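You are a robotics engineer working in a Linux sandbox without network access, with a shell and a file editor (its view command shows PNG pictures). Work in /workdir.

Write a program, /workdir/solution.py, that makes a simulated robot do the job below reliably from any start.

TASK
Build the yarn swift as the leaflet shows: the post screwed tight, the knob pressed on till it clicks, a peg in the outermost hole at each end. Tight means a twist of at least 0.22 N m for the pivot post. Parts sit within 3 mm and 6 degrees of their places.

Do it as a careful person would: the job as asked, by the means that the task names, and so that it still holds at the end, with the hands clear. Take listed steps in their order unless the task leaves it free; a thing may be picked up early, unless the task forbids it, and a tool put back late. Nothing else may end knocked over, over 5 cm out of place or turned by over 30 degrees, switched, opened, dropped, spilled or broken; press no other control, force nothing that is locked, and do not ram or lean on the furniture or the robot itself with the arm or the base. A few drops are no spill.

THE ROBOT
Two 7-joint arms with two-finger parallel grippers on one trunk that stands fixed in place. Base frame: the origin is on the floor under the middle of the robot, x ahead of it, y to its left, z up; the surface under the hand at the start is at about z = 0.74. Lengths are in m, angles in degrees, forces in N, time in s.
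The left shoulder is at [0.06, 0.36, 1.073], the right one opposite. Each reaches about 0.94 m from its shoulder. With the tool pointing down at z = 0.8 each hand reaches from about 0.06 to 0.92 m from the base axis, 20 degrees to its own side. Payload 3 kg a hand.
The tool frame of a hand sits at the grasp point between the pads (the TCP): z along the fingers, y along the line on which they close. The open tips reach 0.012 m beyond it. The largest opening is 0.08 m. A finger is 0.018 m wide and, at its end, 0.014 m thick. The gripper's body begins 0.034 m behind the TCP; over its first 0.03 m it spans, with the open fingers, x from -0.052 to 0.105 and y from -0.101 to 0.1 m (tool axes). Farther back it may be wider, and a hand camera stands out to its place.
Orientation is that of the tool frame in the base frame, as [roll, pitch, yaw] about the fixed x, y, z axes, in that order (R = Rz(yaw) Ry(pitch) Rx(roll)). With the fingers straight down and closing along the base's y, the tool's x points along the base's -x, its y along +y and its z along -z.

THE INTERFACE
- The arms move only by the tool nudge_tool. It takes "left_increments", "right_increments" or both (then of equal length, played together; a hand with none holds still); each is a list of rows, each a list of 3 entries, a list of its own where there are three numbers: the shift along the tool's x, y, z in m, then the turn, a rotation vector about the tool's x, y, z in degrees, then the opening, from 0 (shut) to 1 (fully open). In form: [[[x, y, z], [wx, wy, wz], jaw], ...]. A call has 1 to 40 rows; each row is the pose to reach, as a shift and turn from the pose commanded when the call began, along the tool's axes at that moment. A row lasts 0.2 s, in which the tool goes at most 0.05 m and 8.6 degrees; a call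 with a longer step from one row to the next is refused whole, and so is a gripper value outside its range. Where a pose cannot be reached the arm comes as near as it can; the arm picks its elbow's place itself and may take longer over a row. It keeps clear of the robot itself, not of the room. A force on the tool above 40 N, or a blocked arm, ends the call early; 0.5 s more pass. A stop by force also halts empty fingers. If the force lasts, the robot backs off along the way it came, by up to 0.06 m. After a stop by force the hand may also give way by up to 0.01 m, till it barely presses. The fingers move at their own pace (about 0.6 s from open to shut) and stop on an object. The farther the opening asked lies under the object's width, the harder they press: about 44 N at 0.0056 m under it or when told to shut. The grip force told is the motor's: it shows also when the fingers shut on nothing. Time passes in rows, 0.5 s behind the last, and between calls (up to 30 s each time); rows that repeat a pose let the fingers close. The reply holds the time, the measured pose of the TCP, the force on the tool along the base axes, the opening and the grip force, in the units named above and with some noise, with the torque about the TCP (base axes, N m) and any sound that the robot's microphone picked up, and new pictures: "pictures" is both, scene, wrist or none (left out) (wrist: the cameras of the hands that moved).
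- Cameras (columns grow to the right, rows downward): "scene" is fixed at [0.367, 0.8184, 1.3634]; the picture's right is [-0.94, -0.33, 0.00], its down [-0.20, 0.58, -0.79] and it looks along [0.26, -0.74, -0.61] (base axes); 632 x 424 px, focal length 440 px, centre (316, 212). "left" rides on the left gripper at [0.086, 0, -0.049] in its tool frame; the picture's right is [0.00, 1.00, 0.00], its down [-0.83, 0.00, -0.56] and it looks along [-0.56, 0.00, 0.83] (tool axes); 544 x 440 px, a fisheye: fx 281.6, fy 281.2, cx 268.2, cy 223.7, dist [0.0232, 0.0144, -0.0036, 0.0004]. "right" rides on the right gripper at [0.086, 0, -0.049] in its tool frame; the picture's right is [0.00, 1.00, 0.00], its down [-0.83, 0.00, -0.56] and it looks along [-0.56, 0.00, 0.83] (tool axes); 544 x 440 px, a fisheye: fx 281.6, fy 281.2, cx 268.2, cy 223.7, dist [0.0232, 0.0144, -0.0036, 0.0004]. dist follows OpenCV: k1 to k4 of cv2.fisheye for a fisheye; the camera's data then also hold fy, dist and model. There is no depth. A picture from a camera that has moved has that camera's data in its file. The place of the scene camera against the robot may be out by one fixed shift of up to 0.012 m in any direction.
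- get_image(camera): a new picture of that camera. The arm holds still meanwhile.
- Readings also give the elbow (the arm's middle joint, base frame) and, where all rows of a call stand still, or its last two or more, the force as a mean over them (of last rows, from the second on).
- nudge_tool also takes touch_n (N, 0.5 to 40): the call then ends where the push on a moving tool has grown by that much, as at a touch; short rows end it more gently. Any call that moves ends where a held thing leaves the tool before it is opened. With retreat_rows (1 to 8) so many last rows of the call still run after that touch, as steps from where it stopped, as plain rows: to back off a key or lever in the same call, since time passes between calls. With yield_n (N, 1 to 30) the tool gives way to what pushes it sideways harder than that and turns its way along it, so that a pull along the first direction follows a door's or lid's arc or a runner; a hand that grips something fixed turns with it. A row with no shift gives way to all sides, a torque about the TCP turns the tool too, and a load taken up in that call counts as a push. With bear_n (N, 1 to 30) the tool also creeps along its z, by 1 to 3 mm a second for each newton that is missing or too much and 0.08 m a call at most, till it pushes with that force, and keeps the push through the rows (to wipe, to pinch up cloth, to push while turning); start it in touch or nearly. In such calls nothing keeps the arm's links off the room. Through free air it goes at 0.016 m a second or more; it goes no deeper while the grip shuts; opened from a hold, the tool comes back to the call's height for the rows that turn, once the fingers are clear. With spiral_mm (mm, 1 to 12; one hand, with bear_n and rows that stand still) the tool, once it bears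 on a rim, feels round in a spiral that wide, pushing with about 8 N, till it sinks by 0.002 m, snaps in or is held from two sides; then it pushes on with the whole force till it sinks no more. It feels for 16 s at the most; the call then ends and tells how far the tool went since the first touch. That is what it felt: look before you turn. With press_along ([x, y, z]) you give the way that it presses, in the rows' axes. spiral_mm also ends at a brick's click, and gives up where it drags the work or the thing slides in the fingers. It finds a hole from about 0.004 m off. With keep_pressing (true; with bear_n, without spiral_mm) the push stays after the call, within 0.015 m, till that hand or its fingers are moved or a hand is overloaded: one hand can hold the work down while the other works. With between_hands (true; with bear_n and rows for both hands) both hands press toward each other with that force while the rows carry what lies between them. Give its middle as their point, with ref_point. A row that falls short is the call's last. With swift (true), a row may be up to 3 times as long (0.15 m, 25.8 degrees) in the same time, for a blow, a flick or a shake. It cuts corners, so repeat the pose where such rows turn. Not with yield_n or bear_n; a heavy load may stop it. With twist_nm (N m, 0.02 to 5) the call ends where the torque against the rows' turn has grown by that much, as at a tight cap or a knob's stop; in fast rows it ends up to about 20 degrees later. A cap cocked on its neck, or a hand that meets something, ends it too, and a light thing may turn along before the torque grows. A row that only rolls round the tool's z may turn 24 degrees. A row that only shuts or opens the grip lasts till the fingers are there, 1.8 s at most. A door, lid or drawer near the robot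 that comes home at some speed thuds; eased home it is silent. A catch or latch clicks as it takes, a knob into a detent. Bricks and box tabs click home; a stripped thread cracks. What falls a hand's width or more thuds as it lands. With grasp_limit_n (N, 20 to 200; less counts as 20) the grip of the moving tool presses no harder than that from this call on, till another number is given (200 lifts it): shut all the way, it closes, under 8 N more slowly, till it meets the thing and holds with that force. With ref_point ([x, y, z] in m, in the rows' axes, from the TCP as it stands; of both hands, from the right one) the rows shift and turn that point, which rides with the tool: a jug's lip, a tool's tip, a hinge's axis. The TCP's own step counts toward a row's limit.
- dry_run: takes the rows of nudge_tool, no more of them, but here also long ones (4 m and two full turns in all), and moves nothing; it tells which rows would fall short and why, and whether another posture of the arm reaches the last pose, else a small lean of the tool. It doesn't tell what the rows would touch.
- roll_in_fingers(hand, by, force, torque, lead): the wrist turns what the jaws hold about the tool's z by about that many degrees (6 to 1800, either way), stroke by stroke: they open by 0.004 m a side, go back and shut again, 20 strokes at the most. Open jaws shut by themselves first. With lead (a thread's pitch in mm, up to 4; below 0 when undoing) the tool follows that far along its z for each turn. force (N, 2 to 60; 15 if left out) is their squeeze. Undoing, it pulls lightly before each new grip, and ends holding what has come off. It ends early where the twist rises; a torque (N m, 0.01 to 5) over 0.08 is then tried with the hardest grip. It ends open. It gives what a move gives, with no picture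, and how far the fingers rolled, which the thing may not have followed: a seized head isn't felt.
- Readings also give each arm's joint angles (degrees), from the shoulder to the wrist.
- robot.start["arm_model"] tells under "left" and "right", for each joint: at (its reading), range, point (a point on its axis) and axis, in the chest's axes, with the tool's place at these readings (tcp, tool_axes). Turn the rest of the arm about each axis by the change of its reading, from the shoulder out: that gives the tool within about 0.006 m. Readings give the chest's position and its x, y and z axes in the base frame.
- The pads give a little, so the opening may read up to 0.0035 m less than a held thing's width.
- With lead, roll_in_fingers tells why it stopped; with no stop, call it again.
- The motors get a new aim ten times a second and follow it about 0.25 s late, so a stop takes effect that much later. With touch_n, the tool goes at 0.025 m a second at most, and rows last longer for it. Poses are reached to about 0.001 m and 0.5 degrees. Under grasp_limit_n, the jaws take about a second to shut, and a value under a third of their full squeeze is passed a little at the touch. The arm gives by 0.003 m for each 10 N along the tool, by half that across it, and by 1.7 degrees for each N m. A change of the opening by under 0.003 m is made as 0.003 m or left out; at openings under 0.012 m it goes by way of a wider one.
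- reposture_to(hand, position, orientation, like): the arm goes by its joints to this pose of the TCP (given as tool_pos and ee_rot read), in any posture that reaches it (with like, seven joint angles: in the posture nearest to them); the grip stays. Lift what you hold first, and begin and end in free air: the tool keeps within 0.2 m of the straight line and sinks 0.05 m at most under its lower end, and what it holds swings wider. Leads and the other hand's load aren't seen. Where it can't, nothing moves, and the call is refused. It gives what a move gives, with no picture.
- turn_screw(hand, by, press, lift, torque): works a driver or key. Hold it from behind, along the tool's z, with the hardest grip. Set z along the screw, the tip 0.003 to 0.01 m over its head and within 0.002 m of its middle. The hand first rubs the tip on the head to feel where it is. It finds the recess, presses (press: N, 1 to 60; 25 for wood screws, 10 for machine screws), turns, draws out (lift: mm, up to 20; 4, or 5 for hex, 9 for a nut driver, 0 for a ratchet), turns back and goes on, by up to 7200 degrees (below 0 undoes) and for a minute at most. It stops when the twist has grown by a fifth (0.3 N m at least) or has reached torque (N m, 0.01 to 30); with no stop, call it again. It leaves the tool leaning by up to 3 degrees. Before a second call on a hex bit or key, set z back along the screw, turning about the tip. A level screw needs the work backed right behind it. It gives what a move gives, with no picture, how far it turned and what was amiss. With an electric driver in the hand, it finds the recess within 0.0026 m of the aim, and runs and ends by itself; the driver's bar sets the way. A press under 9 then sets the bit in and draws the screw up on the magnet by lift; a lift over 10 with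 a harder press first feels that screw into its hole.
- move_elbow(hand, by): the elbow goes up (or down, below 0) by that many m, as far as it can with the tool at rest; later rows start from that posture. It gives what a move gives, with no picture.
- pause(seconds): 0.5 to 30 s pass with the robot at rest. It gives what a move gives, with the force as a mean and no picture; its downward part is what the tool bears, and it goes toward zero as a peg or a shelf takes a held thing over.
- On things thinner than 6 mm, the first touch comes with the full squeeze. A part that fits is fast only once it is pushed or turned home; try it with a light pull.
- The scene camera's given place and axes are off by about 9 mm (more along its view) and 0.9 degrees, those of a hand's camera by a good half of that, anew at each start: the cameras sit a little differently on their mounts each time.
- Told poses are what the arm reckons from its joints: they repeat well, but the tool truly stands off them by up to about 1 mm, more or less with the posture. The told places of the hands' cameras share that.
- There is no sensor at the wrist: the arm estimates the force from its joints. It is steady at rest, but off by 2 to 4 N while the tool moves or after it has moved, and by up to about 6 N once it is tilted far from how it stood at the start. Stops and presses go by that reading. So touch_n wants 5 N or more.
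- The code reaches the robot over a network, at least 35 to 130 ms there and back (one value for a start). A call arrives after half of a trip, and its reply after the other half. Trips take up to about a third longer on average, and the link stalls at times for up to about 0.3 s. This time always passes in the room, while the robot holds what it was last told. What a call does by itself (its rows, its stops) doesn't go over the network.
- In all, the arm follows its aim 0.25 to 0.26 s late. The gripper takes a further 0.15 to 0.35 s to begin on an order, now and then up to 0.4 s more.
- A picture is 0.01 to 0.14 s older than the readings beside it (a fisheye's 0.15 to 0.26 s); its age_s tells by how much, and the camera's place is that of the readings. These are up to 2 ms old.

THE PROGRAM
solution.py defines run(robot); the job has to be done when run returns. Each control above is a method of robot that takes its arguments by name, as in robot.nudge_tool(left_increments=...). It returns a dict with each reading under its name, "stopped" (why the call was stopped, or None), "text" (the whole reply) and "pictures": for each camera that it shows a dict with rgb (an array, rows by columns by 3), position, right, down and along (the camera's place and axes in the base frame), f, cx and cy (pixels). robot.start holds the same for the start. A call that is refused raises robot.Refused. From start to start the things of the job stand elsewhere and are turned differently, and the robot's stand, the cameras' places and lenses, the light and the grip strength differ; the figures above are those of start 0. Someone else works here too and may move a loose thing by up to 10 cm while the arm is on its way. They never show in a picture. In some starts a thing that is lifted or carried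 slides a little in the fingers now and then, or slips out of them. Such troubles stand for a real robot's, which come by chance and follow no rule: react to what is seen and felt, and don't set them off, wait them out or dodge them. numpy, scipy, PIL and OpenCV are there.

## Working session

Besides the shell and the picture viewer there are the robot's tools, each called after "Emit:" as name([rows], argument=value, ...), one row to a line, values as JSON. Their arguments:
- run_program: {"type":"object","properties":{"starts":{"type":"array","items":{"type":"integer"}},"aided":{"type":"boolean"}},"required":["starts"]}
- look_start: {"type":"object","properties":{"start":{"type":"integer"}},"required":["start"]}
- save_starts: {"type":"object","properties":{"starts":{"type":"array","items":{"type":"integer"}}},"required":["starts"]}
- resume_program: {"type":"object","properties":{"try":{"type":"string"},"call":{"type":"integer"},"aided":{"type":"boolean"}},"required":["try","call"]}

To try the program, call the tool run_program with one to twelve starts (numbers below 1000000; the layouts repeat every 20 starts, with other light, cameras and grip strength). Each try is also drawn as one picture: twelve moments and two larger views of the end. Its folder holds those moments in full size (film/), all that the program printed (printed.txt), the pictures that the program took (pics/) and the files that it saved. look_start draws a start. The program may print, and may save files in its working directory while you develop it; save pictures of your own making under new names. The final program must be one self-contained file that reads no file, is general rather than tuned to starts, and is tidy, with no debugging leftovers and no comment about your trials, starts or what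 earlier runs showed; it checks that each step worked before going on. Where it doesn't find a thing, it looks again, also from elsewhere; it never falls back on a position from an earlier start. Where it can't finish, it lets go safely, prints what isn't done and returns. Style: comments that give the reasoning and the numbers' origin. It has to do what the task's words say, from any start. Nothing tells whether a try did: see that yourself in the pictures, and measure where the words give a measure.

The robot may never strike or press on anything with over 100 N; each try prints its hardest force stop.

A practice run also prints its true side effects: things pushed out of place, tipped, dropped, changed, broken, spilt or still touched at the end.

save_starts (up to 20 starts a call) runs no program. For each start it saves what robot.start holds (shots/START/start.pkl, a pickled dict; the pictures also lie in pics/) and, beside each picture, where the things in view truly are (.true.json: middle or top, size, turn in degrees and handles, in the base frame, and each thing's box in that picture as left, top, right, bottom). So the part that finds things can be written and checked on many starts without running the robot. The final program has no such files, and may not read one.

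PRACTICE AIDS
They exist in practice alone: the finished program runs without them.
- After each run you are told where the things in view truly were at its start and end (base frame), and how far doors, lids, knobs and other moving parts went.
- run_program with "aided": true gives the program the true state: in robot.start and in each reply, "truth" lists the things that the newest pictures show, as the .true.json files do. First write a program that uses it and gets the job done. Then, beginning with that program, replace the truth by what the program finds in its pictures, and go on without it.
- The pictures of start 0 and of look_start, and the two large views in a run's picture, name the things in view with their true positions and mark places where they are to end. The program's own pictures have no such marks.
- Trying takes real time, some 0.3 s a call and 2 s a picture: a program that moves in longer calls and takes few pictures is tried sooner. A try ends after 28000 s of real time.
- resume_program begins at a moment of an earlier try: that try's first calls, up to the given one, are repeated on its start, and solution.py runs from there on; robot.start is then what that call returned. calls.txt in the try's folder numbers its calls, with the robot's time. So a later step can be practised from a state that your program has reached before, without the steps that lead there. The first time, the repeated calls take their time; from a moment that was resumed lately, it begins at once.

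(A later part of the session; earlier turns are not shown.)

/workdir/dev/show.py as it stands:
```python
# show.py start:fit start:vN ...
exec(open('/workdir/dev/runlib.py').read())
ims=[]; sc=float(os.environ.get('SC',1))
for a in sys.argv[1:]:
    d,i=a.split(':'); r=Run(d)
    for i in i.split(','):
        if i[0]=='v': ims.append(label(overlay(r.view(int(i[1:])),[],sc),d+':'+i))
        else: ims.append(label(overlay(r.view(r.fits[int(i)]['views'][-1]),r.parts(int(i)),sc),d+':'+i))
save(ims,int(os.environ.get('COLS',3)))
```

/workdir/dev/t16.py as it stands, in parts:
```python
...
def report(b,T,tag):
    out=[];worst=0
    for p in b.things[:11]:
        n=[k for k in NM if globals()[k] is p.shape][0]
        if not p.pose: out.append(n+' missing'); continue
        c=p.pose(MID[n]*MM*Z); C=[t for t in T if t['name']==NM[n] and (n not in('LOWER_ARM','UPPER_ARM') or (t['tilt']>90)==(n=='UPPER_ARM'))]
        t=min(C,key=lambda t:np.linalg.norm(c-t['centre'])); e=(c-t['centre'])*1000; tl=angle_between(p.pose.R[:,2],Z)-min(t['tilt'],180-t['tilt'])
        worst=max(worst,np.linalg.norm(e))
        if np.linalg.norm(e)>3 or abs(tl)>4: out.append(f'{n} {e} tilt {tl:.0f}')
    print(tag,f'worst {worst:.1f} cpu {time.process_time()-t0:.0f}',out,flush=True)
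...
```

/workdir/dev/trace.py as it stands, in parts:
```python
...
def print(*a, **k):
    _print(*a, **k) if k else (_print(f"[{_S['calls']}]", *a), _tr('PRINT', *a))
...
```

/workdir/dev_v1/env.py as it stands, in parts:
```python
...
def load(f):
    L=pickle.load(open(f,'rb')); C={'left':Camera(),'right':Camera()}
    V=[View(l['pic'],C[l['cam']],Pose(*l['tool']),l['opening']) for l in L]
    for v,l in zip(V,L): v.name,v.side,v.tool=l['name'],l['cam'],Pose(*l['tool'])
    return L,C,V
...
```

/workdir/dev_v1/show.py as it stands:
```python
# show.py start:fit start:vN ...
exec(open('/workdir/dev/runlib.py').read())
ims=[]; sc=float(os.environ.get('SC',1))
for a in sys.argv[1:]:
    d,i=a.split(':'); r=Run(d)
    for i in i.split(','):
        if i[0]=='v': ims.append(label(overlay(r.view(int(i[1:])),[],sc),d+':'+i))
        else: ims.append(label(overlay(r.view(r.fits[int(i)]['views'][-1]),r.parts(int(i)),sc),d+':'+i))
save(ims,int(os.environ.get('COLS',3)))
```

Emit:
run_program(starts=[43,44,46,49,50,51,52,53,54,55,56,57], aided=true)

```text
start 43: the program ran to its end; ended at 786 s after 400 calls; force stops 0; side effects: none; picture: runs/025_start43/film.png
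truly, at the start (base frame, m): studded foot bar middle [0.526, -0.093, 0.758], turned -87.0 degrees; cross foot middle [0.688, 0.007, 0.759], turned 99.0 degrees; bearing collar middle [0.384, -0.412, 0.751], turned -83.0 degrees; notched arm middle [0.613, 0.271, 0.762], turned -15.0 degrees; notched arm middle [0.599, 0.173, 0.762], turned -9.0 degrees; yarn peg middle [0.532, -0.386, 0.803], turned -83.0 degrees; yarn peg middle [0.537, -0.431, 0.803], turned -83.0 degrees; yarn peg middle [0.543, -0.475, 0.803], turned -83.0 degrees; yarn peg middle [0.549, -0.52, 0.803], turned -83.0 degrees; pivot post middle [0.463, -0.523, 0.792], turned -83.0 degrees; axle knob middle [0.391, -0.472, 0.76], turned -83.0 degrees; blue peg tray middle [0.461, -0.463, 0.751], turned -83.0 degrees; blue arm tray middle [0.598, 0.169, 0.746], turned -99.0 degrees
truly, at the end (base frame, m): studded foot bar middle [0.524, -0.096, 0.758], turned -90.0 degrees; cross foot middle [0.524, -0.096, 0.752], turned 1.0 degrees; bearing collar middle [0.524, -0.096, 0.819], turned -81.0 degrees; notched arm middle [0.524, -0.096, 0.834], turned -89.0 degrees; notched arm middle [0.524, -0.096, 0.834], turned 1.0 degrees; yarn peg middle [0.687, -0.094, 0.883], turned -87.0 degrees; yarn peg middle [0.361, -0.098, 0.883], turned -83.0 degrees; yarn peg middle [0.527, -0.259, 0.883], turned -80.0 degrees; yarn peg middle [0.522, 0.067, 0.883], turned -82.0 degrees; pivot post middle [0.524, -0.096, 0.81], turned -86.0 degrees; axle knob middle [0.524, -0.096, 0.86], turned -81.0 degrees; blue peg tray middle [0.461, -0.463, 0.751], turned -83.0 degrees
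[52] crossing the foot bars: the cross foot is not where it was
[400] The swift is built.

start 44: the program ran to its end; ended at 801 s after 413 calls; force stops 0; side effects: none; picture: runs/025_start44/film.png
truly, at the start (base frame, m): studded foot bar middle [0.681, 0.048, 0.758], turned -86.0 degrees; cross foot middle [0.624, 0.317, 0.764], turned 15.0 degrees; bearing collar middle [0.606, -0.2, 0.751], turned -79.0 degrees; notched arm middle [0.566, 0.577, 0.758], turned -148.0 degrees; notched arm middle [0.622, 0.436, 0.762], turned 6.0 degrees; yarn peg middle [0.752, -0.164, 0.803], turned -79.0 degrees; yarn peg middle [0.761, -0.208, 0.803], turned -79.0 degrees; yarn peg middle [0.769, -0.252, 0.803], turned -79.0 degrees; yarn peg middle [0.778, -0.297, 0.803], turned -79.0 degrees; pivot post middle [0.693, -0.305, 0.792], turned -79.0 degrees; axle knob middle [0.618, -0.259, 0.76], turned -79.0 degrees; blue peg tray middle [0.686, -0.246, 0.751], turned -79.0 degrees; blue arm tray middle [0.623, 0.432, 0.746], turned -84.0 degrees; yarn swift leaflet middle [1.009, 0.098, 0.873], turned -88.0 degrees
truly, at the end (base frame, m): studded foot bar middle [0.649, 0.035, 0.758], turned -86.0 degrees; cross foot middle [0.649, 0.034, 0.752], turned 3.0 degrees; bearing collar middle [0.649, 0.034, 0.819], turned -80.0 degrees; notched arm middle [0.649, 0.034, 0.834], turned 93.0 degrees; notched arm middle [0.648, 0.034, 0.834], turned 3.0 degrees; yarn peg middle [0.486, 0.027, 0.883], turned -75.0 degrees; yarn peg middle [0.658, -0.129, 0.883], turned -87.0 degrees; yarn peg middle [0.639, 0.197, 0.883], turned -73.0 degrees; yarn peg middle [0.811, 0.042, 0.883], turned -102.0 degrees; pivot post middle [0.649, 0.035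, 0.81], turned -70.0 degrees; axle knob middle [0.649, 0.035, 0.86], turned -86.0 degrees; blue arm tray middle [0.623, 0.432, 0.746], turned -84.0 degrees
[297] putting on the knob: the knob is not where it was
[413] The swift is built.

start 46: the program ran to its end; ended at 786 s after 395 calls; force stops 0; side effects: none; picture: runs/025_start46/film.png
truly, at the start (base frame, m): studded foot bar middle [0.52, 0.018, 0.758], turned -94.0 degrees; cross foot middle [0.36, 0.021, 0.751], turned 68.0 degrees; bearing collar middle [0.382, -0.312, 0.751], turned -85.0 degrees; notched arm middle [0.492, 0.383, 0.762], turned 7.0 degrees; notched arm middle [0.5, 0.315, 0.762], turned 7.0 degrees; yarn peg middle [0.531, -0.292, 0.803], turned -85.0 degrees; yarn peg middle [0.535, -0.337, 0.803], turned -85.0 degrees; yarn peg middle [0.539, -0.381, 0.803], turned -85.0 degrees; yarn peg middle [0.543, -0.426, 0.803], turned -85.0 degrees; pivot post middle [0.458, -0.426, 0.792], turned -85.0 degrees; axle knob middle [0.388, -0.372, 0.76], turned -85.0 degrees; blue peg tray middle [0.457, -0.366, 0.751], turned -85.0 degrees; blue arm tray middle [0.5, 0.311, 0.746], turned -83.0 degrees; yarn swift leaflet middle [0.827, -0.036, 0.873], turned -93.0 degrees
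truly, at the end (base frame, m): studded foot bar middle [0.517, 0.02, 0.758], turned -95.0 degrees; cross foot middle [0.517, 0.02, 0.752], turned -6.0 degrees; bearing collar middle [0.517, 0.02, 0.819], turned -77.0 degrees; notched arm middle [0.517, 0.02, 0.834], turned -97.0 degrees; notched arm middle [0.517, 0.02, 0.834], turned -7.0 degrees; yarn peg middle [0.679, 0.001, 0.883], turned -87.0 degrees; yarn peg middle [0.537, 0.182, 0.883], turned -88.0 degrees; yarn peg middle [0.498, -0.142, 0.883], turned -79.0 degrees; yarn peg middle [0.355, 0.039, 0.883], turned -85.0 degrees; pivot post middle [0.517, 0.02, 0.81], turned -96.0 degrees; axle knob middle [0.517, 0.02, 0.86], turned -92.0 degrees; blue peg tray middle [0.457, -0.366, 0.751], turned -85.0 degrees; blue arm tray middle [0.5, 0.311, 0.746], turned -83.0 degrees
[327] putting in peg 2: the peg is not where it was
[395] The swift is built.

start 49: the program ran to its end; ended at 968 s after 478 calls; force stops 1, the hardest at 45 N; side effects: none; picture: runs/025_start49/film.png
truly, at the start (base frame, m): studded foot bar middle [0.479, 0.105, 0.758], turned -101.0 degrees; cross foot middle [0.458, 0.303, 0.764], turned -159.0 degrees; bearing collar middle [0.419, -0.184, 0.751], turned -75.0 degrees; notched arm middle [0.431, 0.525, 0.749], turned -164.0 degrees; notched arm middle [0.449, 0.396, 0.762], turned 15.0 degrees; yarn peg middle [0.562, -0.139, 0.803], turned -75.0 degrees; yarn peg middle [0.573, -0.182, 0.803], turned -75.0 degrees; yarn peg middle [0.585, -0.226, 0.803], turned -75.0 degrees; yarn peg middle [0.596, -0.269, 0.803], turned -75.0 degrees; pivot post middle [0.512, -0.284, 0.792], turned -75.0 degrees; axle knob middle [0.434, -0.242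, 0.76], turned -75.0 degrees; blue peg tray middle [0.502, -0.224, 0.751], turned -75.0 degrees; yarn swift leaflet middle [0.832, 0.134, 0.873], turned -79.0 degrees; blue arm tray middle [0.45, 0.392, 0.746], turned -75.0 degrees
truly, at the end (base frame, m): studded foot bar middle [0.48, 0.103, 0.758], turned -102.0 degrees; cross foot middle [0.479, 0.103, 0.752], turned 168.0 degrees; bearing collar middle [0.48, 0.103, 0.819], turned -63.0 degrees; notched arm middle [0.479, 0.103, 0.834], turned 78.0 degrees; notched arm middle [0.479, 0.103, 0.834], turned -13.0 degrees; yarn peg middle [0.638, 0.067, 0.883], turned -77.0 degrees; yarn peg middle [0.32, 0.138, 0.883], turned -56.0 degrees; yarn peg middle [0.445, -0.056, 0.883], turned -73.0 degrees; yarn peg middle [0.514, 0.262, 0.883], turned -105.0 degrees; pivot post middle [0.48, 0.103, 0.81], turned -77.0 degrees; axle knob middle [0.48, 0.103, 0.86], turned -71.0 degrees; blue arm tray middle [0.45, 0.392, 0.746], turned -75.0 degrees; blue peg tray middle [0.501, -0.224, 0.751], turned -75.0 degrees
[216] putting on the collar: the right hand did not get to its place (stopped in row 5 (right hand): the held thing left the tool; the commanded pose is now the measured one)
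[272] putting on the lower arm: a finger met something on the way down
[441] putting in peg 4: the peg is not where it was
[478] The swift is built.

start 50: the program ran to its end; ended at 884 s after 456 calls; force stops 0; side effects: none; picture: runs/025_start50/film.png
truly, at the start (base frame, m): studded foot bar middle [0.734, 0.08, 0.758], turned -106.0 degrees; cross foot middle [0.68, 0.186, 0.758], turned -101.0 degrees; bearing collar middle [0.559, -0.191, 0.751], turned -117.0 degrees; notched arm middle [0.857, 0.333, 0.762], turned -10.0 degrees; notched arm middle [0.819, 0.398, 0.762], turned -7.0 degrees; yarn peg middle [0.696, -0.252, 0.803], turned -117.0 degrees; yarn peg middle [0.676, -0.292, 0.803], turned -117.0 degrees; yarn peg middle [0.656, -0.332, 0.803], turned -117.0 degrees; yarn peg middle [0.636, -0.372, 0.803], turned -117.0 degrees; pivot post middle [0.563, -0.327, 0.792], turned -117.0 degrees; axle knob middle [0.532, -0.244, 0.76], turned -117.0 degrees
truly, at the end (base frame, m): studded foot bar middle [0.673, 0.005, 0.758], turned -169.0 degrees; cross foot middle [0.673, 0.005, 0.752], turned 101.0 degrees; bearing collar middle [0.673, 0.004, 0.819], turned -110.0 degrees; notched arm middle [0.673, 0.005, 0.834], turned 12.0 degrees; notched arm middle [0.673, 0.005, 0.834], turned -77.0 degrees; yarn peg middle [0.513, -0.028, 0.883], turned -107.0 degrees; yarn peg middle [0.583, -0.106, 0.755], turned 120.0 degrees; yarn peg middle [0.636, 0.164, 0.883], turned -179.0 degrees; yarn peg middle [0.833, 0.038, 0.883], turned 178.0 degrees; pivot post middle [0.673, 0.005, 0.81], turned -131.0 degrees; axle knob middle [0.673, 0.005, 0.86], turned -114.0 degrees; blue peg tray middle [0.594, -0.275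, 0.751], turned -117.0 degrees
[297] putting on the knob: the knob was not found
[315] putting on the knob: the knob was not found
[333] putting on the knob: the knob was not found
[456] The swift is built.

start 51: the program ran to its end; ended at 860 s after 450 calls; force stops 0; side effects: none; picture: runs/025_start51/film.png
truly, at the start (base frame, m): studded foot bar middle [0.645, 0.054, 0.758], turned -121.0 degrees; cross foot middle [0.779, 0.078, 0.751], turned 66.0 degrees; bearing collar middle [0.496, -0.172, 0.751], turned -131.0 degrees; notched arm middle [0.761, 0.499, 0.749], turned -9.0 degrees; notched arm middle [0.695, 0.357, 0.762], turned -14.0 degrees; yarn peg middle [0.614, -0.264, 0.803], turned -131.0 degrees; yarn peg middle [0.585, -0.298, 0.803], turned -131.0 degrees; yarn peg middle [0.555, -0.332, 0.803], turned -131.0 degrees; yarn peg middle [0.526, -0.366, 0.803], turned -131.0 degrees; pivot post middle [0.467, -0.305, 0.792], turned -131.0 degrees; axle knob middle [0.457, -0.217, 0.76], turned -131.0 degrees; blue peg tray middle [0.51, -0.263, 0.751], turned -131.0 degrees; blue arm tray middle [0.694, 0.353, 0.746], turned -104.0 degrees
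truly, at the end (base frame, m): studded foot bar middle [0.643, 0.056, 0.758], turned -125.0 degrees; cross foot middle [0.643, 0.056, 0.752], turned -35.0 degrees; bearing collar middle [0.643, 0.055, 0.819], turned -138.0 degrees; notched arm middle [0.643, 0.056, 0.834], turned 56.0 degrees; notched arm middle [0.643, 0.056, 0.834], turned -34.0 degrees; yarn peg middle [0.735, 0.19, 0.883], turned -138.0 degrees; yarn peg middle [0.551, -0.079, 0.883], turned -133.0 degrees; yarn peg middle [0.779, -0.035, 0.883], turned 135.0 degrees; yarn peg middle [0.507, 0.146, 0.883], turned -105.0 degrees; pivot post middle [0.643, 0.056, 0.81], turned -146.0 degrees; axle knob middle [0.643, 0.056, 0.86], turned -124.0 degrees; blue peg tray middle [0.51, -0.263, 0.751], turned -131.0 degrees; blue arm tray middle [0.694, 0.353, 0.746], turned -104.0 degrees
[217] putting on the collar: the right hand did not get to its place (stopped in row 7 (right hand): the held thing left the tool; the commanded pose is now the measured one)
[414] putting in peg 4: the peg is not where it was
[450] The swift is built.

start 52: the program ran to its end; ended at 783 s after 389 calls; force stops 0; side effects: none; picture: runs/025_start52/film.png
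truly, at the start (base frame, m): studded foot bar middle [0.552, 0.051, 0.758], turned -74.0 degrees; cross foot middle [0.666, 0.145, 0.751], turned -85.0 degrees; bearing collar middle [0.452, -0.244, 0.751], turned -62.0 degrees; notched arm middle [0.6, 0.555, 0.757], turned -20.0 degrees; notched arm middle [0.576, 0.406, 0.762], turned 0.0 degrees; yarn peg middle [0.581, -0.167, 0.803], turned -62.0 degrees; yarn peg middle [0.602, -0.206, 0.803], turned -62.0 degrees; yarn peg middle [0.623, -0.246, 0.803], turned -62.0 degrees; yarn peg middle [0.644, -0.286, 0.803], turned -62.0 degrees; pivot post middle [0.566, -0.319, 0.792], turned -62.0 degrees; axle knob middle [0.48, -0.297, 0.76], turned -62.0 degrees; blue peg tray middle [0.542, -0.264, 0.751], turned -62.0 degrees; blue arm tray middle [0.576, 0.402, 0.746], turned -90.0 degrees; yarn swift leaflet middle [0.918, 0.1, 0.873], turned -90.0 degrees
truly, at the end (base frame, m): studded foot bar middle [0.551, 0.053, 0.758], turned -76.0 degrees; cross foot middle [0.551, 0.053, 0.752], turned -167.0 degrees; bearing collar middle [0.551, 0.054, 0.819], turned -56.0 degrees; notched arm middle [0.551, 0.053, 0.834], turned -77.0 degrees; notched arm middle [0.551, 0.053, 0.834], turned 13.0 degrees; yarn peg middle [0.391, 0.018, 0.883], turned -66.0 degrees; yarn peg middle [0.587, -0.106, 0.883], turned -69.0 degrees; yarn peg middle [0.71, 0.089, 0.883], turned -64.0 degrees; yarn peg middle [0.515, 0.212, 0.883], turned -63.0 degrees; pivot post middle [0.551, 0.053, 0.81], turned -69.0 degrees; axle knob middle [0.551, 0.053, 0.86], turned -66.0 degrees; blue arm tray middle [0.576, 0.402, 0.746], turned -90.0 degrees; blue peg tray middle [0.542, -0.264, 0.751], turned -62.0 degrees
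[337] putting in peg 3: the peg is not where it was
[389] The swift is built.

start 53: the program ran to its end; ended at 523 s after 247 calls; force stops 0; side effects: none; picture: runs/025_start53/film.png
truly, at the start (base frame, m): studded foot bar middle [0.479, 0.032, 0.758], turned -88.0 degrees; cross foot middle [0.363, 0.001, 0.751], turned 69.0 degrees; bearing collar middle [0.381, -0.324, 0.751], turned -68.0 degrees; notched arm middle [0.391, 0.486, 0.759], turned 151.0 degrees; notched arm middle [0.457, 0.351, 0.762], turned 2.0 degrees; yarn peg middle [0.516, -0.26, 0.803], turned -68.0 degrees; yarn peg middle [0.534, -0.302, 0.803], turned -68.0 degrees; yarn peg middle [0.551, -0.344, 0.803], turned -68.0 degrees; yarn peg middle [0.568, -0.385, 0.803], turned -68.0 degrees; pivot post middle [0.486, -0.411, 0.792], turned -68.0 degrees; axle knob middle [0.403, -0.38, 0.76], turned -68.0 degrees; blue peg tray middle [0.468, -0.353, 0.751], turned -68.0 degrees; blue arm tray middle [0.457, 0.347, 0.746], turned -88.0 degrees
truly, at the end (base frame, m): studded foot bar middle [0.478, 0.032, 0.758], turned -91.0 degrees; cross foot middle [0.478, 0.032, 0.752], turned -2.0 degrees; bearing collar middle [0.381, -0.324, 0.751], turned -68.0 degrees; notched arm middle [0.391, 0.486, 0.759], turned 151.0 degrees; notched arm middle [0.457, 0.351, 0.762], turned 2.0 degrees; yarn peg middle [0.516, -0.26, 0.803], turned -68.0 degrees; yarn peg middle [0.534, -0.302, 0.803], turned -68.0 degrees; yarn peg middle [0.551, -0.344, 0.803], turned -68.0 degrees; yarn peg middle [0.568, -0.385, 0.803], turned -68.0 degrees; pivot post middle [0.478, 0.032, 0.81], turned -79.0 degrees; axle knob middle [0.403, -0.38, 0.76], turned -68.0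 degrees; blue peg tray middle [0.468, -0.353, 0.751], turned -68.0 degrees
[58] crossing the foot bars: the cross foot does not show in the fingers
[241] putting on the collar: the left hand did not get to its place (out of reach)
[242] putting on the collar: the left hand did not get to its place (out of reach)
[243] putting on the collar: the left hand did not get to its place (out of reach)
[244] putting on the collar: the left hand did not get to its place (out of reach)
[245] putting on the collar: the left hand did not get to its place (out of reach)
[246] putting on the collar: the left hand did not get to its place (out of reach)
[247] clearing the hands: the left hand did not get to its place (out of reach)
[247] Not done: putting on the collar; putting on the lower arm; putting on the upper arm; putting on the knob; pressing the knob on; putting in peg 1; putting in peg 2; putting in peg 3; putting in peg 4; checking the knob

start 54: the program ran to its end; ended at 741 s after 374 calls; force stops 0; side effects: none; picture: runs/025_start54/film.png
truly, at the start (base frame, m): studded foot bar middle [0.613, 0.071, 0.758], turned -100.0 degrees; cross foot middle [0.611, 0.324, 0.762], turned 144.0 degrees; bearing collar middle [0.473, -0.174, 0.751], turned -98.0 degrees; notched arm middle [0.736, 0.469, 0.762], turned -22.0 degrees; notched arm middle [0.711, 0.405, 0.762], turned -22.0 degrees; yarn peg middle [0.623, -0.186, 0.803], turned -98.0 degrees; yarn peg middle [0.617, -0.231, 0.803], turned -98.0 degrees; yarn peg middle [0.611, -0.275, 0.803], turned -98.0 degrees; yarn peg middle [0.605, -0.32, 0.803], turned -98.0 degrees; pivot post middle [0.522, -0.301, 0.792], turned -98.0 degrees; axle knob middle [0.465, -0.233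, 0.76], turned -98.0 degrees; blue peg tray middle [0.535, -0.242, 0.751], turned -98.0 degrees; blue arm tray middle [0.709, 0.402, 0.746], turned -112.0 degrees
truly, at the end (base frame, m): studded foot bar middle [0.613, 0.071, 0.758], turned -102.0 degrees; cross foot middle [0.613, 0.071, 0.752], turned 168.0 degrees; bearing collar middle [0.613, 0.071, 0.819], turned -93.0 degrees; notched arm middle [0.613, 0.071, 0.834], turned -101.0 degrees; notched arm middle [0.613, 0.071, 0.834], turned -11.0 degrees; yarn peg middle [0.645, 0.231, 0.883], turned -94.0 degrees; yarn peg middle [0.581, -0.089, 0.883], turned -104.0 degrees; yarn peg middle [0.453, 0.103, 0.883], turned -101.0 degrees; yarn peg middle [0.773, 0.039, 0.883], turned -99.0 degrees; pivot post middle [0.613, 0.071, 0.81], turned -102.0 degrees; axle knob middle [0.613, 0.071, 0.86], turned -98.0 degrees; blue peg tray middle [0.535, -0.242, 0.751], turned -98.0 degrees; blue arm tray middle [0.709, 0.402, 0.746], turned -112.0 degrees
[374] The swift is built.

start 55: the program ran to its end; ended at 661 s after 307 calls; force stops 0; side effects: none; picture: runs/025_start55/film.png
truly, at the start (base frame, m): studded foot bar middle [0.55, 0.009, 0.758], turned -83.0 degrees; cross foot middle [0.518, 0.231, 0.761], turned -21.0 degrees; bearing collar middle [0.344, -0.296, 0.751], turned -74.0 degrees; notched arm middle [0.619, 0.413, 0.762], turned -6.0 degrees; notched arm middle [0.612, 0.345, 0.762], turned -6.0 degrees; yarn peg middle [0.486, -0.248, 0.803], turned -74.0 degrees; yarn peg middle [0.498, -0.291, 0.803], turned -74.0 degrees; yarn peg middle [0.511, -0.335, 0.803], turned -74.0 degrees; yarn peg middle [0.523, -0.378, 0.803], turned -74.0 degrees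; pivot post middle [0.439, -0.394, 0.792], turned -74.0 degrees; axle knob middle [0.36, -0.354, 0.76], turned -74.0 degrees; blue peg tray middle [0.428, -0.335, 0.751], turned -74.0 degrees
truly, at the end (base frame, m): studded foot bar middle [0.551, 0.01, 0.758], turned -84.0 degrees; cross foot middle [0.551, 0.01, 0.752], turned 6.0 degrees; bearing collar middle [0.344, -0.296, 0.751], turned -74.0 degrees; notched arm middle [0.619, 0.413, 0.762], turned -6.0 degrees; notched arm middle [0.612, 0.345, 0.762], turned -6.0 degrees; yarn peg middle [0.486, -0.248, 0.803], turned -74.0 degrees; yarn peg middle [0.498, -0.291, 0.803], turned -74.0 degrees; yarn peg middle [0.511, -0.335, 0.803], turned -74.0 degrees; yarn peg middle [0.523, -0.378, 0.803], turned -74.0 degrees; pivot post middle [0.551, 0.01, 0.81], turned -75.0 degrees; axle knob middle [0.36, -0.354, 0.76], turned -74.0 degrees; blue peg tray middle [0.428, -0.335, 0.751], turned -74.0 degrees; blue arm tray middle [0.611, 0.341, 0.746], turned -96.0 degrees
[208] putting on the collar: the left hand did not get to its place (out of reach)
[227] putting on the collar: the left hand did not get to its place (out of reach)
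[247] putting on the collar: the left hand did not get to its place (out of reach)
[267] putting on the collar: the left hand did not get to its place (out of reach)
[287] putting on the collar: the left hand did not get to its place (out of reach)
[306] putting on the collar: the left hand did not get to its place (out of reach)
[307] Not done: putting on the collar; putting on the lower arm; putting on the upper arm; putting on the knob; pressing the knob on; putting in peg 1; putting in peg 2; putting in peg 3; putting in peg 4; checking the knob

start 56: the program ran to its end; ended at 751 s after 385 calls; force stops 0; side effects: none; picture: runs/025_start56/film.png
truly, at the start (base frame, m): studded foot bar middle [0.564, 0.057, 0.758], turned -101.0 degrees; cross foot middle [0.7, 0.256, 0.763], turned 9.0 degrees; bearing collar middle [0.451, -0.235, 0.751], turned -80.0 degrees; notched arm middle [0.616, 0.511, 0.758], turned 164.0 degrees; notched arm middle [0.64, 0.374, 0.762], turned -8.0 degrees; yarn peg middle [0.598, -0.202, 0.803], turned -80.0 degrees; yarn peg middle [0.606, -0.246, 0.803], turned -80.0 degrees; yarn peg middle [0.614, -0.29, 0.803], turned -80.0 degrees; yarn peg middle [0.621, -0.335, 0.803], turned -80.0 degrees; pivot post middle [0.536, -0.342, 0.792], turned -80.0 degrees; axle knob middle [0.462, -0.294, 0.76], turned -80.0 degrees; blue peg tray middle [0.531, -0.282, 0.751], turned -80.0 degrees; blue arm tray middle [0.639, 0.37, 0.746], turned -98.0 degrees
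truly, at the end (base frame, m): studded foot bar middle [0.564, 0.055, 0.758], turned -103.0 degrees; cross foot middle [0.564, 0.056, 0.752], turned -13.0 degrees; notched arm middle [0.564, 0.055, 0.834], turned 78.0 degrees; notched arm middle [0.563, 0.055, 0.834], turned -12.0 degrees; yarn peg middle [0.723, 0.021, 0.883], turned -73.0 degrees; yarn peg middle [0.404, 0.089, 0.883], turned -59.0 degrees; yarn peg middle [0.53, -0.105, 0.883], turned -87.0 degrees; yarn peg middle [0.598, 0.215, 0.883], turned -106.0 degrees; pivot post middle [0.564, 0.055, 0.81], turned -80.0 degrees; axle knob middle [0.564, 0.055, 0.86], turned -78.0 degrees; blue peg tray middle [0.531, -0.282, 0.751], turned -80.0 degrees; blue arm tray middle [0.639, 0.37, 0.746], turned -98.0 degrees
[385] The swift is built.

start 57: the program ran to its end; ended at 800 s after 406 calls; force stops 0; side effects: none; picture: runs/025_start57/film.png
truly, at the start (base frame, m): studded foot bar middle [0.733, -0.009, 0.758], turned -118.0 degrees; cross foot middle [0.636, 0.162, 0.759], turned 91.0 degrees; bearing collar middle [0.49, -0.211, 0.751], turned -93.0 degrees; notched arm middle [0.821, 0.5, 0.758], turned 134.0 degrees; notched arm middle [0.785, 0.342, 0.762], turned -14.0 degrees; yarn peg middle [0.64, -0.21, 0.803], turned -93.0 degrees; yarn peg middle [0.638, -0.255, 0.803], turned -93.0 degrees; yarn peg middle [0.636, -0.3, 0.803], turned -93.0 degrees; yarn peg middle [0.634, -0.345, 0.803], turned -93.0 degrees; pivot post middle [0.549, -0.334, 0.792], turned -93.0 degrees; axle knob middle [0.487, -0.271, 0.76], turned -93.0 degrees; blue peg tray middle [0.557, -0.274, 0.751], turned -93.0 degrees; blue arm tray middle [0.784, 0.338, 0.746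], turned -104.0 degrees
truly, at the end (base frame, m): studded foot bar middle [0.673, -0.011, 0.758], turned -136.0 degrees; cross foot middle [0.673, -0.01, 0.752], turned 134.0 degrees; bearing collar middle [0.673, -0.011, 0.819], turned -89.0 degrees; notched arm middle [0.673, -0.011, 0.834], turned 44.0 degrees; notched arm middle [0.672, -0.011, 0.834], turned -46.0 degrees; yarn peg middle [0.785, -0.128, 0.883], turned -92.0 degrees; yarn peg middle [0.555, -0.124, 0.883], turned -92.0 degrees; yarn peg middle [0.559, 0.107, 0.883], turned -92.0 degrees; yarn peg middle [0.791, 0.102, 0.883], turned -146.0 degrees; pivot post middle [0.673, -0.011, 0.81], turned -101.0 degrees; axle knob middle [0.673, -0.011, 0.86], turned -94.0 degrees; blue peg tray middle [0.556, -0.274, 0.751], turned -93.0 degrees
[337] putting in peg 2: the peg is not where it was
[406] The swift is built.
```

```bash
cd /workdir
sed -i 's/for p in b.things\[:11\]:/for p in [p for p in b.things if p.name]:/' dev/t16.py
t() { grep -v "^     " runs/025_start$1/trace.txt; }; head -1 runs/025_start50/trace.txt; echo 53; t 53 | grep -B5 -A3 -m1 "PRINT putting" | cut -c1-330; echo 55; t 55 | grep -B4 -m2 "PRINT putting" | cut -c1-330; echo 50; t 50 | grep -E "sits peg|sink|grasp peg|heard|choose" | tail -24| cut -c1-200
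```

```text
[20 t28 c11] identify 
53
[240 t514 c72] fit#25 post_rise<g [45, 46] 0.89 STUD_BAR [478.2  32.8 763.2] y-91.7 up[-0.1  0.1] 0.84 0.95
[240 t514 c73] fit#26 post_rise<g [45, 46] 0.99 POST [477.7  32.7 763.5] y-91.7 up[ 0.  -0.2] 0.99
[240 t514 c73] post_rise 0.38
[240 t514 c74] choose_grip collar cost 1.1 left [ 0.  0. 15.] y165.0 up[0. 0.] firm True
[241 t518 c74] nudge_tool ['left hand out of reach, approached as far as the arm can: row 9 (row 9: the arm would meet the other arm; short by 0.004 m and 0.0 degrees)'] None
[241 t518 c74] PRINT putting on the collar: the left hand did not get to its place (out of reach)
[242 t520 c74] nudge_tool ['left hand out of reach, approached as far as the arm can: row 4 (row 4: the arm would meet the other arm; short by 0.011 m and 0.0 degrees)'] None
[242 t520 c74] PRINT putting on the collar: the left hand did not get to its place (out of reach)
[243 t520 c74] nudge_tool ['left hand out of reach, approached as far as the arm can: row 1 (row 1: the arm would meet the other arm; short by 0.006 m and 0.0 degrees)'] None
55
[205 t429 c71] fit#24 post_rise<g [34, 35] 0.99 POST [550.1   9.4 763. ] y-84.2 up[0.3 0.4] 0.99
[205 t429 c71] post_rise 0.56
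[205 t429 c72] choose_grip collar cost 1.1 left [ 0.  0. 15.] y165.0 up[0. 0.] firm True
[208 t445 c72] nudge_tool ['left hand out of reach, approached as far as the arm can: row 17 (row 17: the arm would meet the other arm; short by 0.011 m and 0.0 degrees)'] None
[208 t445 c72] PRINT putting on the collar: the left hand did not get to its place (out of reach)
[225 t470 c76] fit#25 track_foot<find_foot [41, 42, 43] True STUD_BAR [550.8   8.8 762.4] y-84.3 up[0.  0.1] 0.90 0.94 1.00
[225 t470 c81] identify 
[225 t470 c81] choose_grip collar cost 1.2 left [ 0.  0. 15.] y150.0 up[0. 0.] firm True
[227 t486 c82] nudge_tool ['left hand out of reach, approached as far as the arm can: row 17 (row 17: the arm would meet the other arm; short by 0.02 m and 1.0 degrees)'] None
[227 t486 c82] PRINT putting on the collar: the left hand did not get to its place (out of reach)
50
[383 t736 c125] choose_grip peg cost inf 
[383 t736 c128] choose_grip peg cost 4.5 right [ 0.  0. 82.] y-90.0 up[ 0.  32.9] firm True
[389 t772 c128] grasp peg at [ 636.6 -372.8  829.8] y-90.9 up[ 0.6 32.8] opening 12.9 grip [47.6  0.1 67.7] y-89.9 up[-32.8  -0.1] j [  -1.3   30.9   -8.2  114.4   51.2   53.5 -136. ]
[397 t784 c129] sink short 0.1 lag 0.1 err [ 0.5 -0.2] [834.5  32.1 913.5] y-154.5 up[29.8 14.3] j [ 43.   60.8 -24.4  64.   35.7  25.3 -16.4] F [ 0.8 -0.3  0.3]
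[400 t788 c129] sits peg True goal [833.8  33.3 827. ] y10.3 up[0. 0.]
[400 t788 c130] choose_grip peg cost 1.4 right [ 0.  0. 82.] y-150.0 up[0. 0.] firm True
[400 t788 c131] choose_grip peg cost 1.4 right [ 0.  0. 82.] y-150.0 up[0. 0.] firm True
[400 t788 c131] choose_grip peg cost 1.4 right [ 0.  0. 82.] y-165.0 up[0. 0.] firm True
[400 t788 c132] choose_grip peg cost 1.4 right [ 0.  0. 82.] y-165.0 up[0. 0.] firm True
[405 t800 c132] grasp peg at [ 654.8 -332.3  828.8] y-154.6 up[-0.2  0. ] opening 12.9 grip [-0.3 -0.1 82.2] y-165.0 up[0.2 0.1] j [ 34.3  34.1 -31.8 115.9  28.8  38.  -41.7]
[413 t815 c133] sink short 1.1 lag 1.1 err [ 0.7 -0.5] [643.  164.8 913.5] y145.4 up[-0.5  1.2] j [ 58.8  60.2 -32.9  54.6  31.   72.   65.3] F [ 0.9 -0.7  2.7]
[417 t819 c133] sits peg True goal [641.9 166.  827. ] y10.6 up[0. 0.]
[417 t819 c134] choose_grip peg cost 0.3 right [ 0.  0. 82.] y105.0 up[0. 0.] firm True
[417 t819 c135] choose_grip peg cost 0.3 right [ 0.  0. 82.] y120.0 up[0. 0.] firm True
[417 t819 c135] choose_grip peg cost 0.3 right [ 0.  0. 82.] y120.0 up[0. 0.] firm True
[422 t830 c136] grasp peg at [ 676.8 -292.5  828.6] y109.9 up[-0.1 -0. ] opening 12.9 grip [ 0.4  0.1 81.8] y119.8 up[-0.  -0.1] j [ 46.1  42.5 -42.4 109.   40.3  44.7  51.1]
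[430 t842 c137] sink short 0.0 lag 0.0 err [-0.1  0.1] [ 702.  -156.7  912.7] y114.6 up[0.7 0.2] j [ 54.6  40.7 -44.3  96.9  33.5  55.6  63.4] F [ 0.  -0.5  1.1]
[433 t845 c137] sits peg True goal [ 702.  -156.6  827. ] y10.1 up[0. 0.]
[433 t845 c138] choose_grip peg cost 0.2 right [ 0.  0. 82.] y120.0 up[0. 0.] firm True
[433 t845 c138] choose_grip peg cost 0.2 right [ 0.  0. 82.] y120.0 up[0. 0.] firm True
[438 t854 c138] grasp peg at [ 696.7 -251.5  828.4] y120.8 up[0.1 0.1] opening 12.9 grip [ 0.1 -0.1 82. ] y119.9 up[-0.   0.1] j [ 45.4  44.6 -39.4 103.2  38.2  46.3  45.7]
[446 t866 c139] sink short 1.2 lag 1.2 err [ 0.9 -0.1] [510.8 -26.5 913.7] y130.2 up[-0.2  0.7] j [ 82.   21.1 -46.3 123.9  23.3  43.4  70.1] F [ 0.8 -1.3  4. ]
[450 t870 c139] sits peg False goal [509.7 -29.  827. ] y11.3 up[0. 0.]
[454 t877 c141] sits peg True goal [512.5 -29.4 827. ] y11.3 up[0. 0.]
```

```bash
cd /workdir && grep -h wrench runs/025_*/trace.txt | sed 's/.*wrench//; s/\[[^]]*\] y.*wind//' | cut -c1-90 | paste - - ; grep -h post_rise runs/025_*/trace.txt | grep -v fit | awk '{printf $NF" "}'; echo; t() { grep -v "^     " runs/025_start$1/trace.txt; };  t 49 | grep -B5 -A1 "PRINT putting on the lower" | cut -c1-300; python dev/cmp.py runs/025_* | cut -c1-150 | tail -60
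```

```text
 0.51  [2.  3.3 3.7 2.8 1.4 1.7 4.6 3.5 5.7]	 0.50  [3.6 6. ]
 0.46  [4.3 4.3 4.1 6. ]	 0.67  [7.1]
 0.61  [3.8 4.5 3.9 6.3]	 0.48  [2.7 2.3 2.3 4.6]
 0.55  [3.7 5.1]	 0.31  [4.2]
 0.51  [4.8]	 0.45  [4.2 3.  4.8 5.4 5.8]
 0.59  [4.7 7.1]	 0.31  [3.4]
 0.53  [6.1]	 0.75  [7.5]
 0.53  [6.]	 0.57  [5.7]
 0.41  [5.3]	 0.65  [6.1]
 0.53  [2.5 4.2 4.7 6. ]	 0.63  [6.4]
 0.24  [3.7]	 0.47  [3.9 4.5]
 0.57  [3.9 3.4 5.7]	 0.44  [1.8 2.6 5. ]
 0.45  [3.8 4.8 2.8 4.8 5.6]	 0.46  [3.4 5.1]
 0.65  [6.5]	
0.34 0.26 0.54 0.26 0.17 0.15 0.39 0.41 0.35 0.59 0.50 0.56 0.46 0.30 0.29 0.38 0.34 0.33 0.69 0.56 0.56 0.41 0.30 0.19 
[263 t555 c85] sits collar True goal [480.  102.9 813. ] y77.8 up[0. 0.]
[268 t568 c85] fit#32 settle<pick [48, 49] True LOWER_ARM [432.3 525.3 757.8] y16.2 up[-0.2  1.1] 0.99
[268 t568 c90] choose_grip lower arm cost 9.0 left [-72.   0.   0.] y180.0 up[-11.9   0. ] firm True
[270 t576 c90] fit#33 pick<add [50] True LOWER_ARM [433.7 525.7 757.6] y16.2 up[0.2 0.9] 0.92
[272 t580 c90] nudge_tool ['stops so far: 1, the hardest at 45 N', 'stopped in row 9 (left hand): the force on the tool passed its limit at 45 N (the readings are from after the stop); the commanded pose is now the measured one'] stopped in row 9 (left hand): the force on the tool passed its limit a
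[272 t580 c90] PRINT putting on the lower arm: a finger met something on the way down
[273 t581 c90] nudge_tool ['stops so far: 1, the hardest at 45 N'] None
start50 50 check_grip KNOB [ 2.4 -0.8 -1.4] tilt 4 4
start50 58 track_arms POST [-2.3 -1.5 -0.1] tilt 0 0
start50 74 track_arms POST [-1.7 -1.9 -1.2] tilt 1 0
start50 76 track_arms POST [ 1.5 -2.3  1. ] tilt 0 0
start51 4 settle CROSS_FOOT [0.2 1.3 2.6] tilt 1 0
start51 5 pick CROSS_FOOT [-0.4  0.3  3.1] tilt 0 0
start51 6 check_grip CROSS_FOOT [1.1 1.  3.2] tilt 0 0
start51 7 track_foot STUD_BAR [0.1 1.3 3.4] tilt 0 0
start51 8 track_foot STUD_BAR [0.6 1.3 3.1] tilt 0 0
start51 9 sits CROSS_FOOT [0.6 1.  2.3] tilt 0 0
start51 17 track_foot STUD_BAR [-0.  -0.1  3.1] tilt 0 0
start51 21 track_foot STUD_BAR [1.4 1.  2.9] tilt 0 0
start51 22 track_foot STUD_BAR [0.3 0.7 2.6] tilt 0 0
start51 23 track_foot STUD_BAR [1.  1.  2.8] tilt 0 0
start51 36 check_grip LOWER_ARM [-0.7 -0.4  3. ] tilt 4 4
start51 37 track_foot STUD_BAR [ 0.4 -0.9  2.8] tilt 0 0
start51 38 check_grip LOWER_ARM [-0.5 -0.1  2.9] tilt 0 0
start51 39 track_foot STUD_BAR [ 0.8 -0.5  2.8] tilt 0 0
start51 41 track_foot STUD_BAR [ 1.  -0.6  2.6] tilt 0 0
start51 46 check_grip UPPER_ARM [0.3 0.6 2.8] tilt 0 180
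start51 58 check_grip PEG [-0.7  1.6  2.5] tilt 1 0
start51 61 sits PEG [-0.8  2.4  2.6] tilt 1 0
start51 74 pick PEG [-59.3 -68.1  -0.9] tilt 0 0
start52 58 pick PEG [ 21.5 -39.6  -0.3] tilt 0 0
start57 5 pick STUD_BAR [ 1.   2.2 -1.2] tilt 0 0
start57 33 check_grip LOWER_ARM [-2.  -2.3  0.2] tilt 0 0
start57 36 sits LOWER_ARM [-1.3 -2.4 -1.1] tilt 1 0
start57 50 pick PEG [ 0.7  2.3 -1.5] tilt 3 0
start57 52 track_arms POST [-1.9 -1.6 -0.1] tilt 0 0
start57 55 pick PEG [ -2.5 -45.4   0.1] tilt 0 0
('check_grip', 'COLLAR') 10 mean [-0.3  0.3 -0.2] sd [0.6 0.5 0.3]
('check_grip', 'CROSS_FOOT') 13 mean [-0.3  0.1 -0.4] sd [0.3 0.6 1. ]
('check_grip', 'KNOB') 10 mean [-0.3  0.1  0.2] sd [0.9 0.6 0.5]
('check_grip', 'LOWER_ARM') 12 mean [-0.5  0.2 -0.6] sd [1.  0.5 1.2]
('check_grip', 'PEG') 40 mean [ 0.6  0.2 -0.6] sd [0.8 0.5 0.7]
('check_grip', 'POST') 12 mean [-0.3  0.1 -0.2] sd [0.5 0.4 0.6]
('check_grip', 'UPPER_ARM') 11 mean [-0.9  0.3 -0.1] sd [0.8 0.7 1. ]
('pick', 'COLLAR') 12 mean [-0.4  0.1  0.1] sd [0.6 0.6 0.4]
('pick', 'CROSS_FOOT') 13 mean [ 0.1  0.2 -0.5] sd [0.5 0.6 0.9]
('pick', 'KNOB') 10 mean [-0.  -0.1 -0.2] sd [0.4 0.4 0.2]
('pick', 'LOWER_ARM') 12 mean [-0.5  0.3 -0.2] sd [1.3 0.8 0.6]
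('pick', 'PEG') 40 mean [0.2 0.  0.1] sd [0.8 0.5 0.6]
('pick', 'POST') 12 mean [-0.   0.  -0.3] sd [0.5 0.4 0.3]
('pick', 'STUD_BAR') 3 mean [-0.5  0.3  0.8] sd [1.4 0.2 0.4]
('pick', 'UPPER_ARM') 10 mean [-0.   0.3 -0.1] sd [1.  0.7 0.5]
('post_rise', 'POST') 24 mean [-0.2  0.1 -0.1] sd [0.5 0.6 0.4]
('post_rise', 'STUD_BAR') 24 mean [-0.4 -0.  -0.2] sd [0.6 0.7 0.4]
('settle', 'CROSS_FOOT') 14 mean [-0.1  0.  -0.3] sd [0.6 0.6 0.8]
('settle', 'LOWER_ARM') 12 mean [-0.2 -0.5 -0.2] sd [0.6 0.7 0.6]
('settle', 'STUD_BAR') 3 mean [-0.4  0.3  0.2] sd [0.6 0.6 0.2]
('settle', 'UPPER_ARM') 10 mean [-0.2 -0.2 -0. ] sd [0.6 0.6 0.4]
('sits', 'COLLAR') 10 mean [-0.3  0.2  0.3] sd [0.3 0.6 0.3]
('sits', 'CROSS_FOOT') 13 mean [-0.5  0.   0.1] sd [0.5 0.6 0.8]
('sits', 'KNOB') 20 mean [-0.3  0.1  0.8] sd [0.7 0.6 0.6]
('sits', 'LOWER_ARM') 10 mean [ 0.2  0.2 -0. ] sd [1.4 0.6 0.7]
('sits', 'PEG') 42 mean [ 0.4  0.2 -0.5] sd [0.6 0.6 0.7]
('sits', 'POST') 12 mean [ 0.2 -0.1 -0.5] sd [0.4 0.5 0.3]
('sits', 'UPPER_ARM') 10 mean [0.4 0.2 0. ] sd [1.1 0.7 0.6]
('track_arms', 'POST') 142 mean [-0.1 -0.1  0.4] sd [0.9 0.9 0.5]
('track_foot', 'STUD_BAR') 171 mean [-0.2 -0.1 -0.4] sd [0.6 0.7 0.8]
```

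```bash
cd /workdir && cat > dev/t19.py <<'E'
# post angle against the bar at each post_rise / reach_post
import pickle,sys
for d in sys.argv[1:]:
    L=pickle.load(open(d+'/log.pkl','rb')); out=[]
    for f in L['fits']:
        if f['who'][0]=='track_foot' and ('post_rise' in f['who'] or 'reach_post' in f['who']) or f is L['fits'][-1]:
            t=L['views'][f['views'][-1]]['truth']; t={x['name']:x for x in (t['things'] if isinstance(t,dict) else t)}
            if 'pivot post' in t and 'studded foot bar' in t: out.append(int(t['pivot post']['yaw']-t['studded foot bar']['yaw'])%360)
    print(d[-2:],[(out[1]-o+180)%360-180 for o in out[1:]])
E
python dev/t19.py runs/025_*; python dev/cmp.py runs/025_* | grep -v "^(" | grep -E "^start4|^start50" | cut -c1-100; python dev/show.py 025_start50:v$(python -c "
import pickle;print(len(pickle.load(open('runs/025_start50/log.pkl','rb'))['views'])-7)") 025_start49:33 025_start52:58; grep calibrate runs/025_*/trace.txt | grep array | sed 's/array//g' | cut -c10-160
```

```text
43 [0, 0, 6, 8, 8]
44 [0, 0, 6, 7, 7]
46 [0, 0, 8, 8, 9]
49 [0, 0, 4, 4, 5, 5]
50 [0, 0, 8, 11, 11]
51 [0, 0, 1, 3, 4, 4]
52 [0, 0, 2, 3, 3]
53 [0, 0, 2, 4, 4]
54 [0, 0, 7, 8, 8]
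55 [0, 0, 3, 7, 9, 9]
56 [0, 0, 6, 9, 9]
57 [0, 0, 4, 5, 5]
start43 5 pick CROSS_FOOT [20.3 45.4  2.4] tilt 4 3
start44 43 pick KNOB [-94.2  -5.   -0.2] tilt 0 0
start44 55 track_arms POST [-3.1  0.9 -0.1] tilt 0 0
start44 56 track_arms POST [-3.  -0.3 -0.1] tilt 0 0
start44 69 check_grip PEG [-2.4 -1.   1.1] tilt 3 0
start46 32 track_foot STUD_BAR [1.6 2.  0.8] tilt 0 0
start46 53 pick PEG [  3.5 -44.2  -0. ] tilt 0 0
start49 33 pick LOWER_ARM [ 2.7  0.5 -0.4] tilt 1 0
start49 71 pick PEG [-14.3  41.2  -3.4] tilt 4 0
start50 32 pick LOWER_ARM [ 2.3 -1.5 -0.1] tilt 0 0
start50 38 pick UPPER_ARM [ 2.5 -1.1 -0.6] tilt 0 180
start50 39 check_grip UPPER_ARM [ 0.6 -3.1 -1.2] tilt 0 180
start50 40 track_arms POST [-0.5 -2.8 -0.3] tilt 0 0
start50 42 sits UPPER_ARM [-0.1 -2.8 -0.4] tilt 0 0
start50 50 check_grip KNOB [ 2.4 -0.8 -1.4] tilt 4 4
start50 58 track_arms POST [-2.3 -1.5 -0.1] tilt 0 0
start50 74 track_arms POST [-1.7 -1.9 -1.2] tilt 1 0
start50 76 track_arms POST [ 1.5 -2.3  1. ] tilt 0 0
start43/trace.txt:[44 t94 c60] calibrate [(([-4. , -0.3, -2.1]), ([-0.3, -0.9,  0.1])), (([-1.4,  1.6,  8.7]), ([-0.2,  0.2,  0. ]))]
start44/trace.txt:[44 t90 c63] calibrate [(([  0.2,  -1.1, -10.5]), ([-0.1, -0.3,  0.2])), (([-3.7, -1.3,  3.5]), ([ 0.1, -0.1,  0.4]))]
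start46/trace.txt:[44 t93 c56] calibrate [(([ 1. , -2.2,  9.7]), ([-0.5,  0. ,  0. ])), (([ 3.1, -1.3, -7.3]), ([-0.3,  0. ,  0.1]))]
start49/trace.txt:[45 t97 c62] calibrate [(([-3.6, -4.4, -5. ]), ([-0.1,  0.5,  0.1])), (([-1.8, -2.4,  1.8]), ([ 0. , -0.1,  0.3]))]
start50/trace.txt:[47 t95 c66] calibrate [(([ 0.3, -4.4, -7.8]), ([-0.1,  0. , -0.3])), (([ 6.7, -2.1, -4.5]), ([-0.5, -0.7,  0.4]))]
start51/trace.txt:[45 t89 c67] calibrate [(([-2.9,  0.9,  3.7]), ([-0.4, -0.1, -0. ])), (([ 1.4, -2.1,  2. ]), ([ 0.7,  0.4, -0.2]))]
start52/trace.txt:[44 t92 c66] calibrate [(([  8.2,   3. , -15.7]), ([-0.7, -0.1,  0.4])), (([ 1. ,  2.5, -3.7]), ([-0.1, -0.2,  0.2]))]
start53/trace.txt:[44 t91 c58] calibrate [(([ 2.7, -1.9,  2.2]), ([-0. ,  0.2, -0.2])), (([-5.9, -1.9, -0.9]), ([ 0.1,  0.5, -0.4]))]
start54/trace.txt:[45 t92 c59] calibrate [(([-3. ,  0.4,  8.3]), ([-0.1,  0.5, -0.1])), (([-1. ,  5.9, 12.5]), ([-0.4,  0.3,  0.3]))]
start55/trace.txt:[44 t91 c64] calibrate [(([ 1.1, -3.2,  2.4]), ([0.3, 0.1, 0.3])), (([ -0.3,  -1.8, -11.8]), ([-0.3, -0.4, -0.1]))]
start56/trace.txt:[44 t92 c62] calibrate [(([ 0.1,  3.4, -3. ]), ([-0.2, -0.3, -0.1])), (([ -3.3,  -2.3, -10.7]), ([-0.3,  0. , -0.2]))]
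start57/trace.txt:[44 t91 c66] calibrate [(([ 0.2, -3.2, -5.3]), ([ 0.4,  0.3, -0.3])), (([-2.5, -6.9, -7.9]), ([0.3, 0.4, 0. ]))]
```

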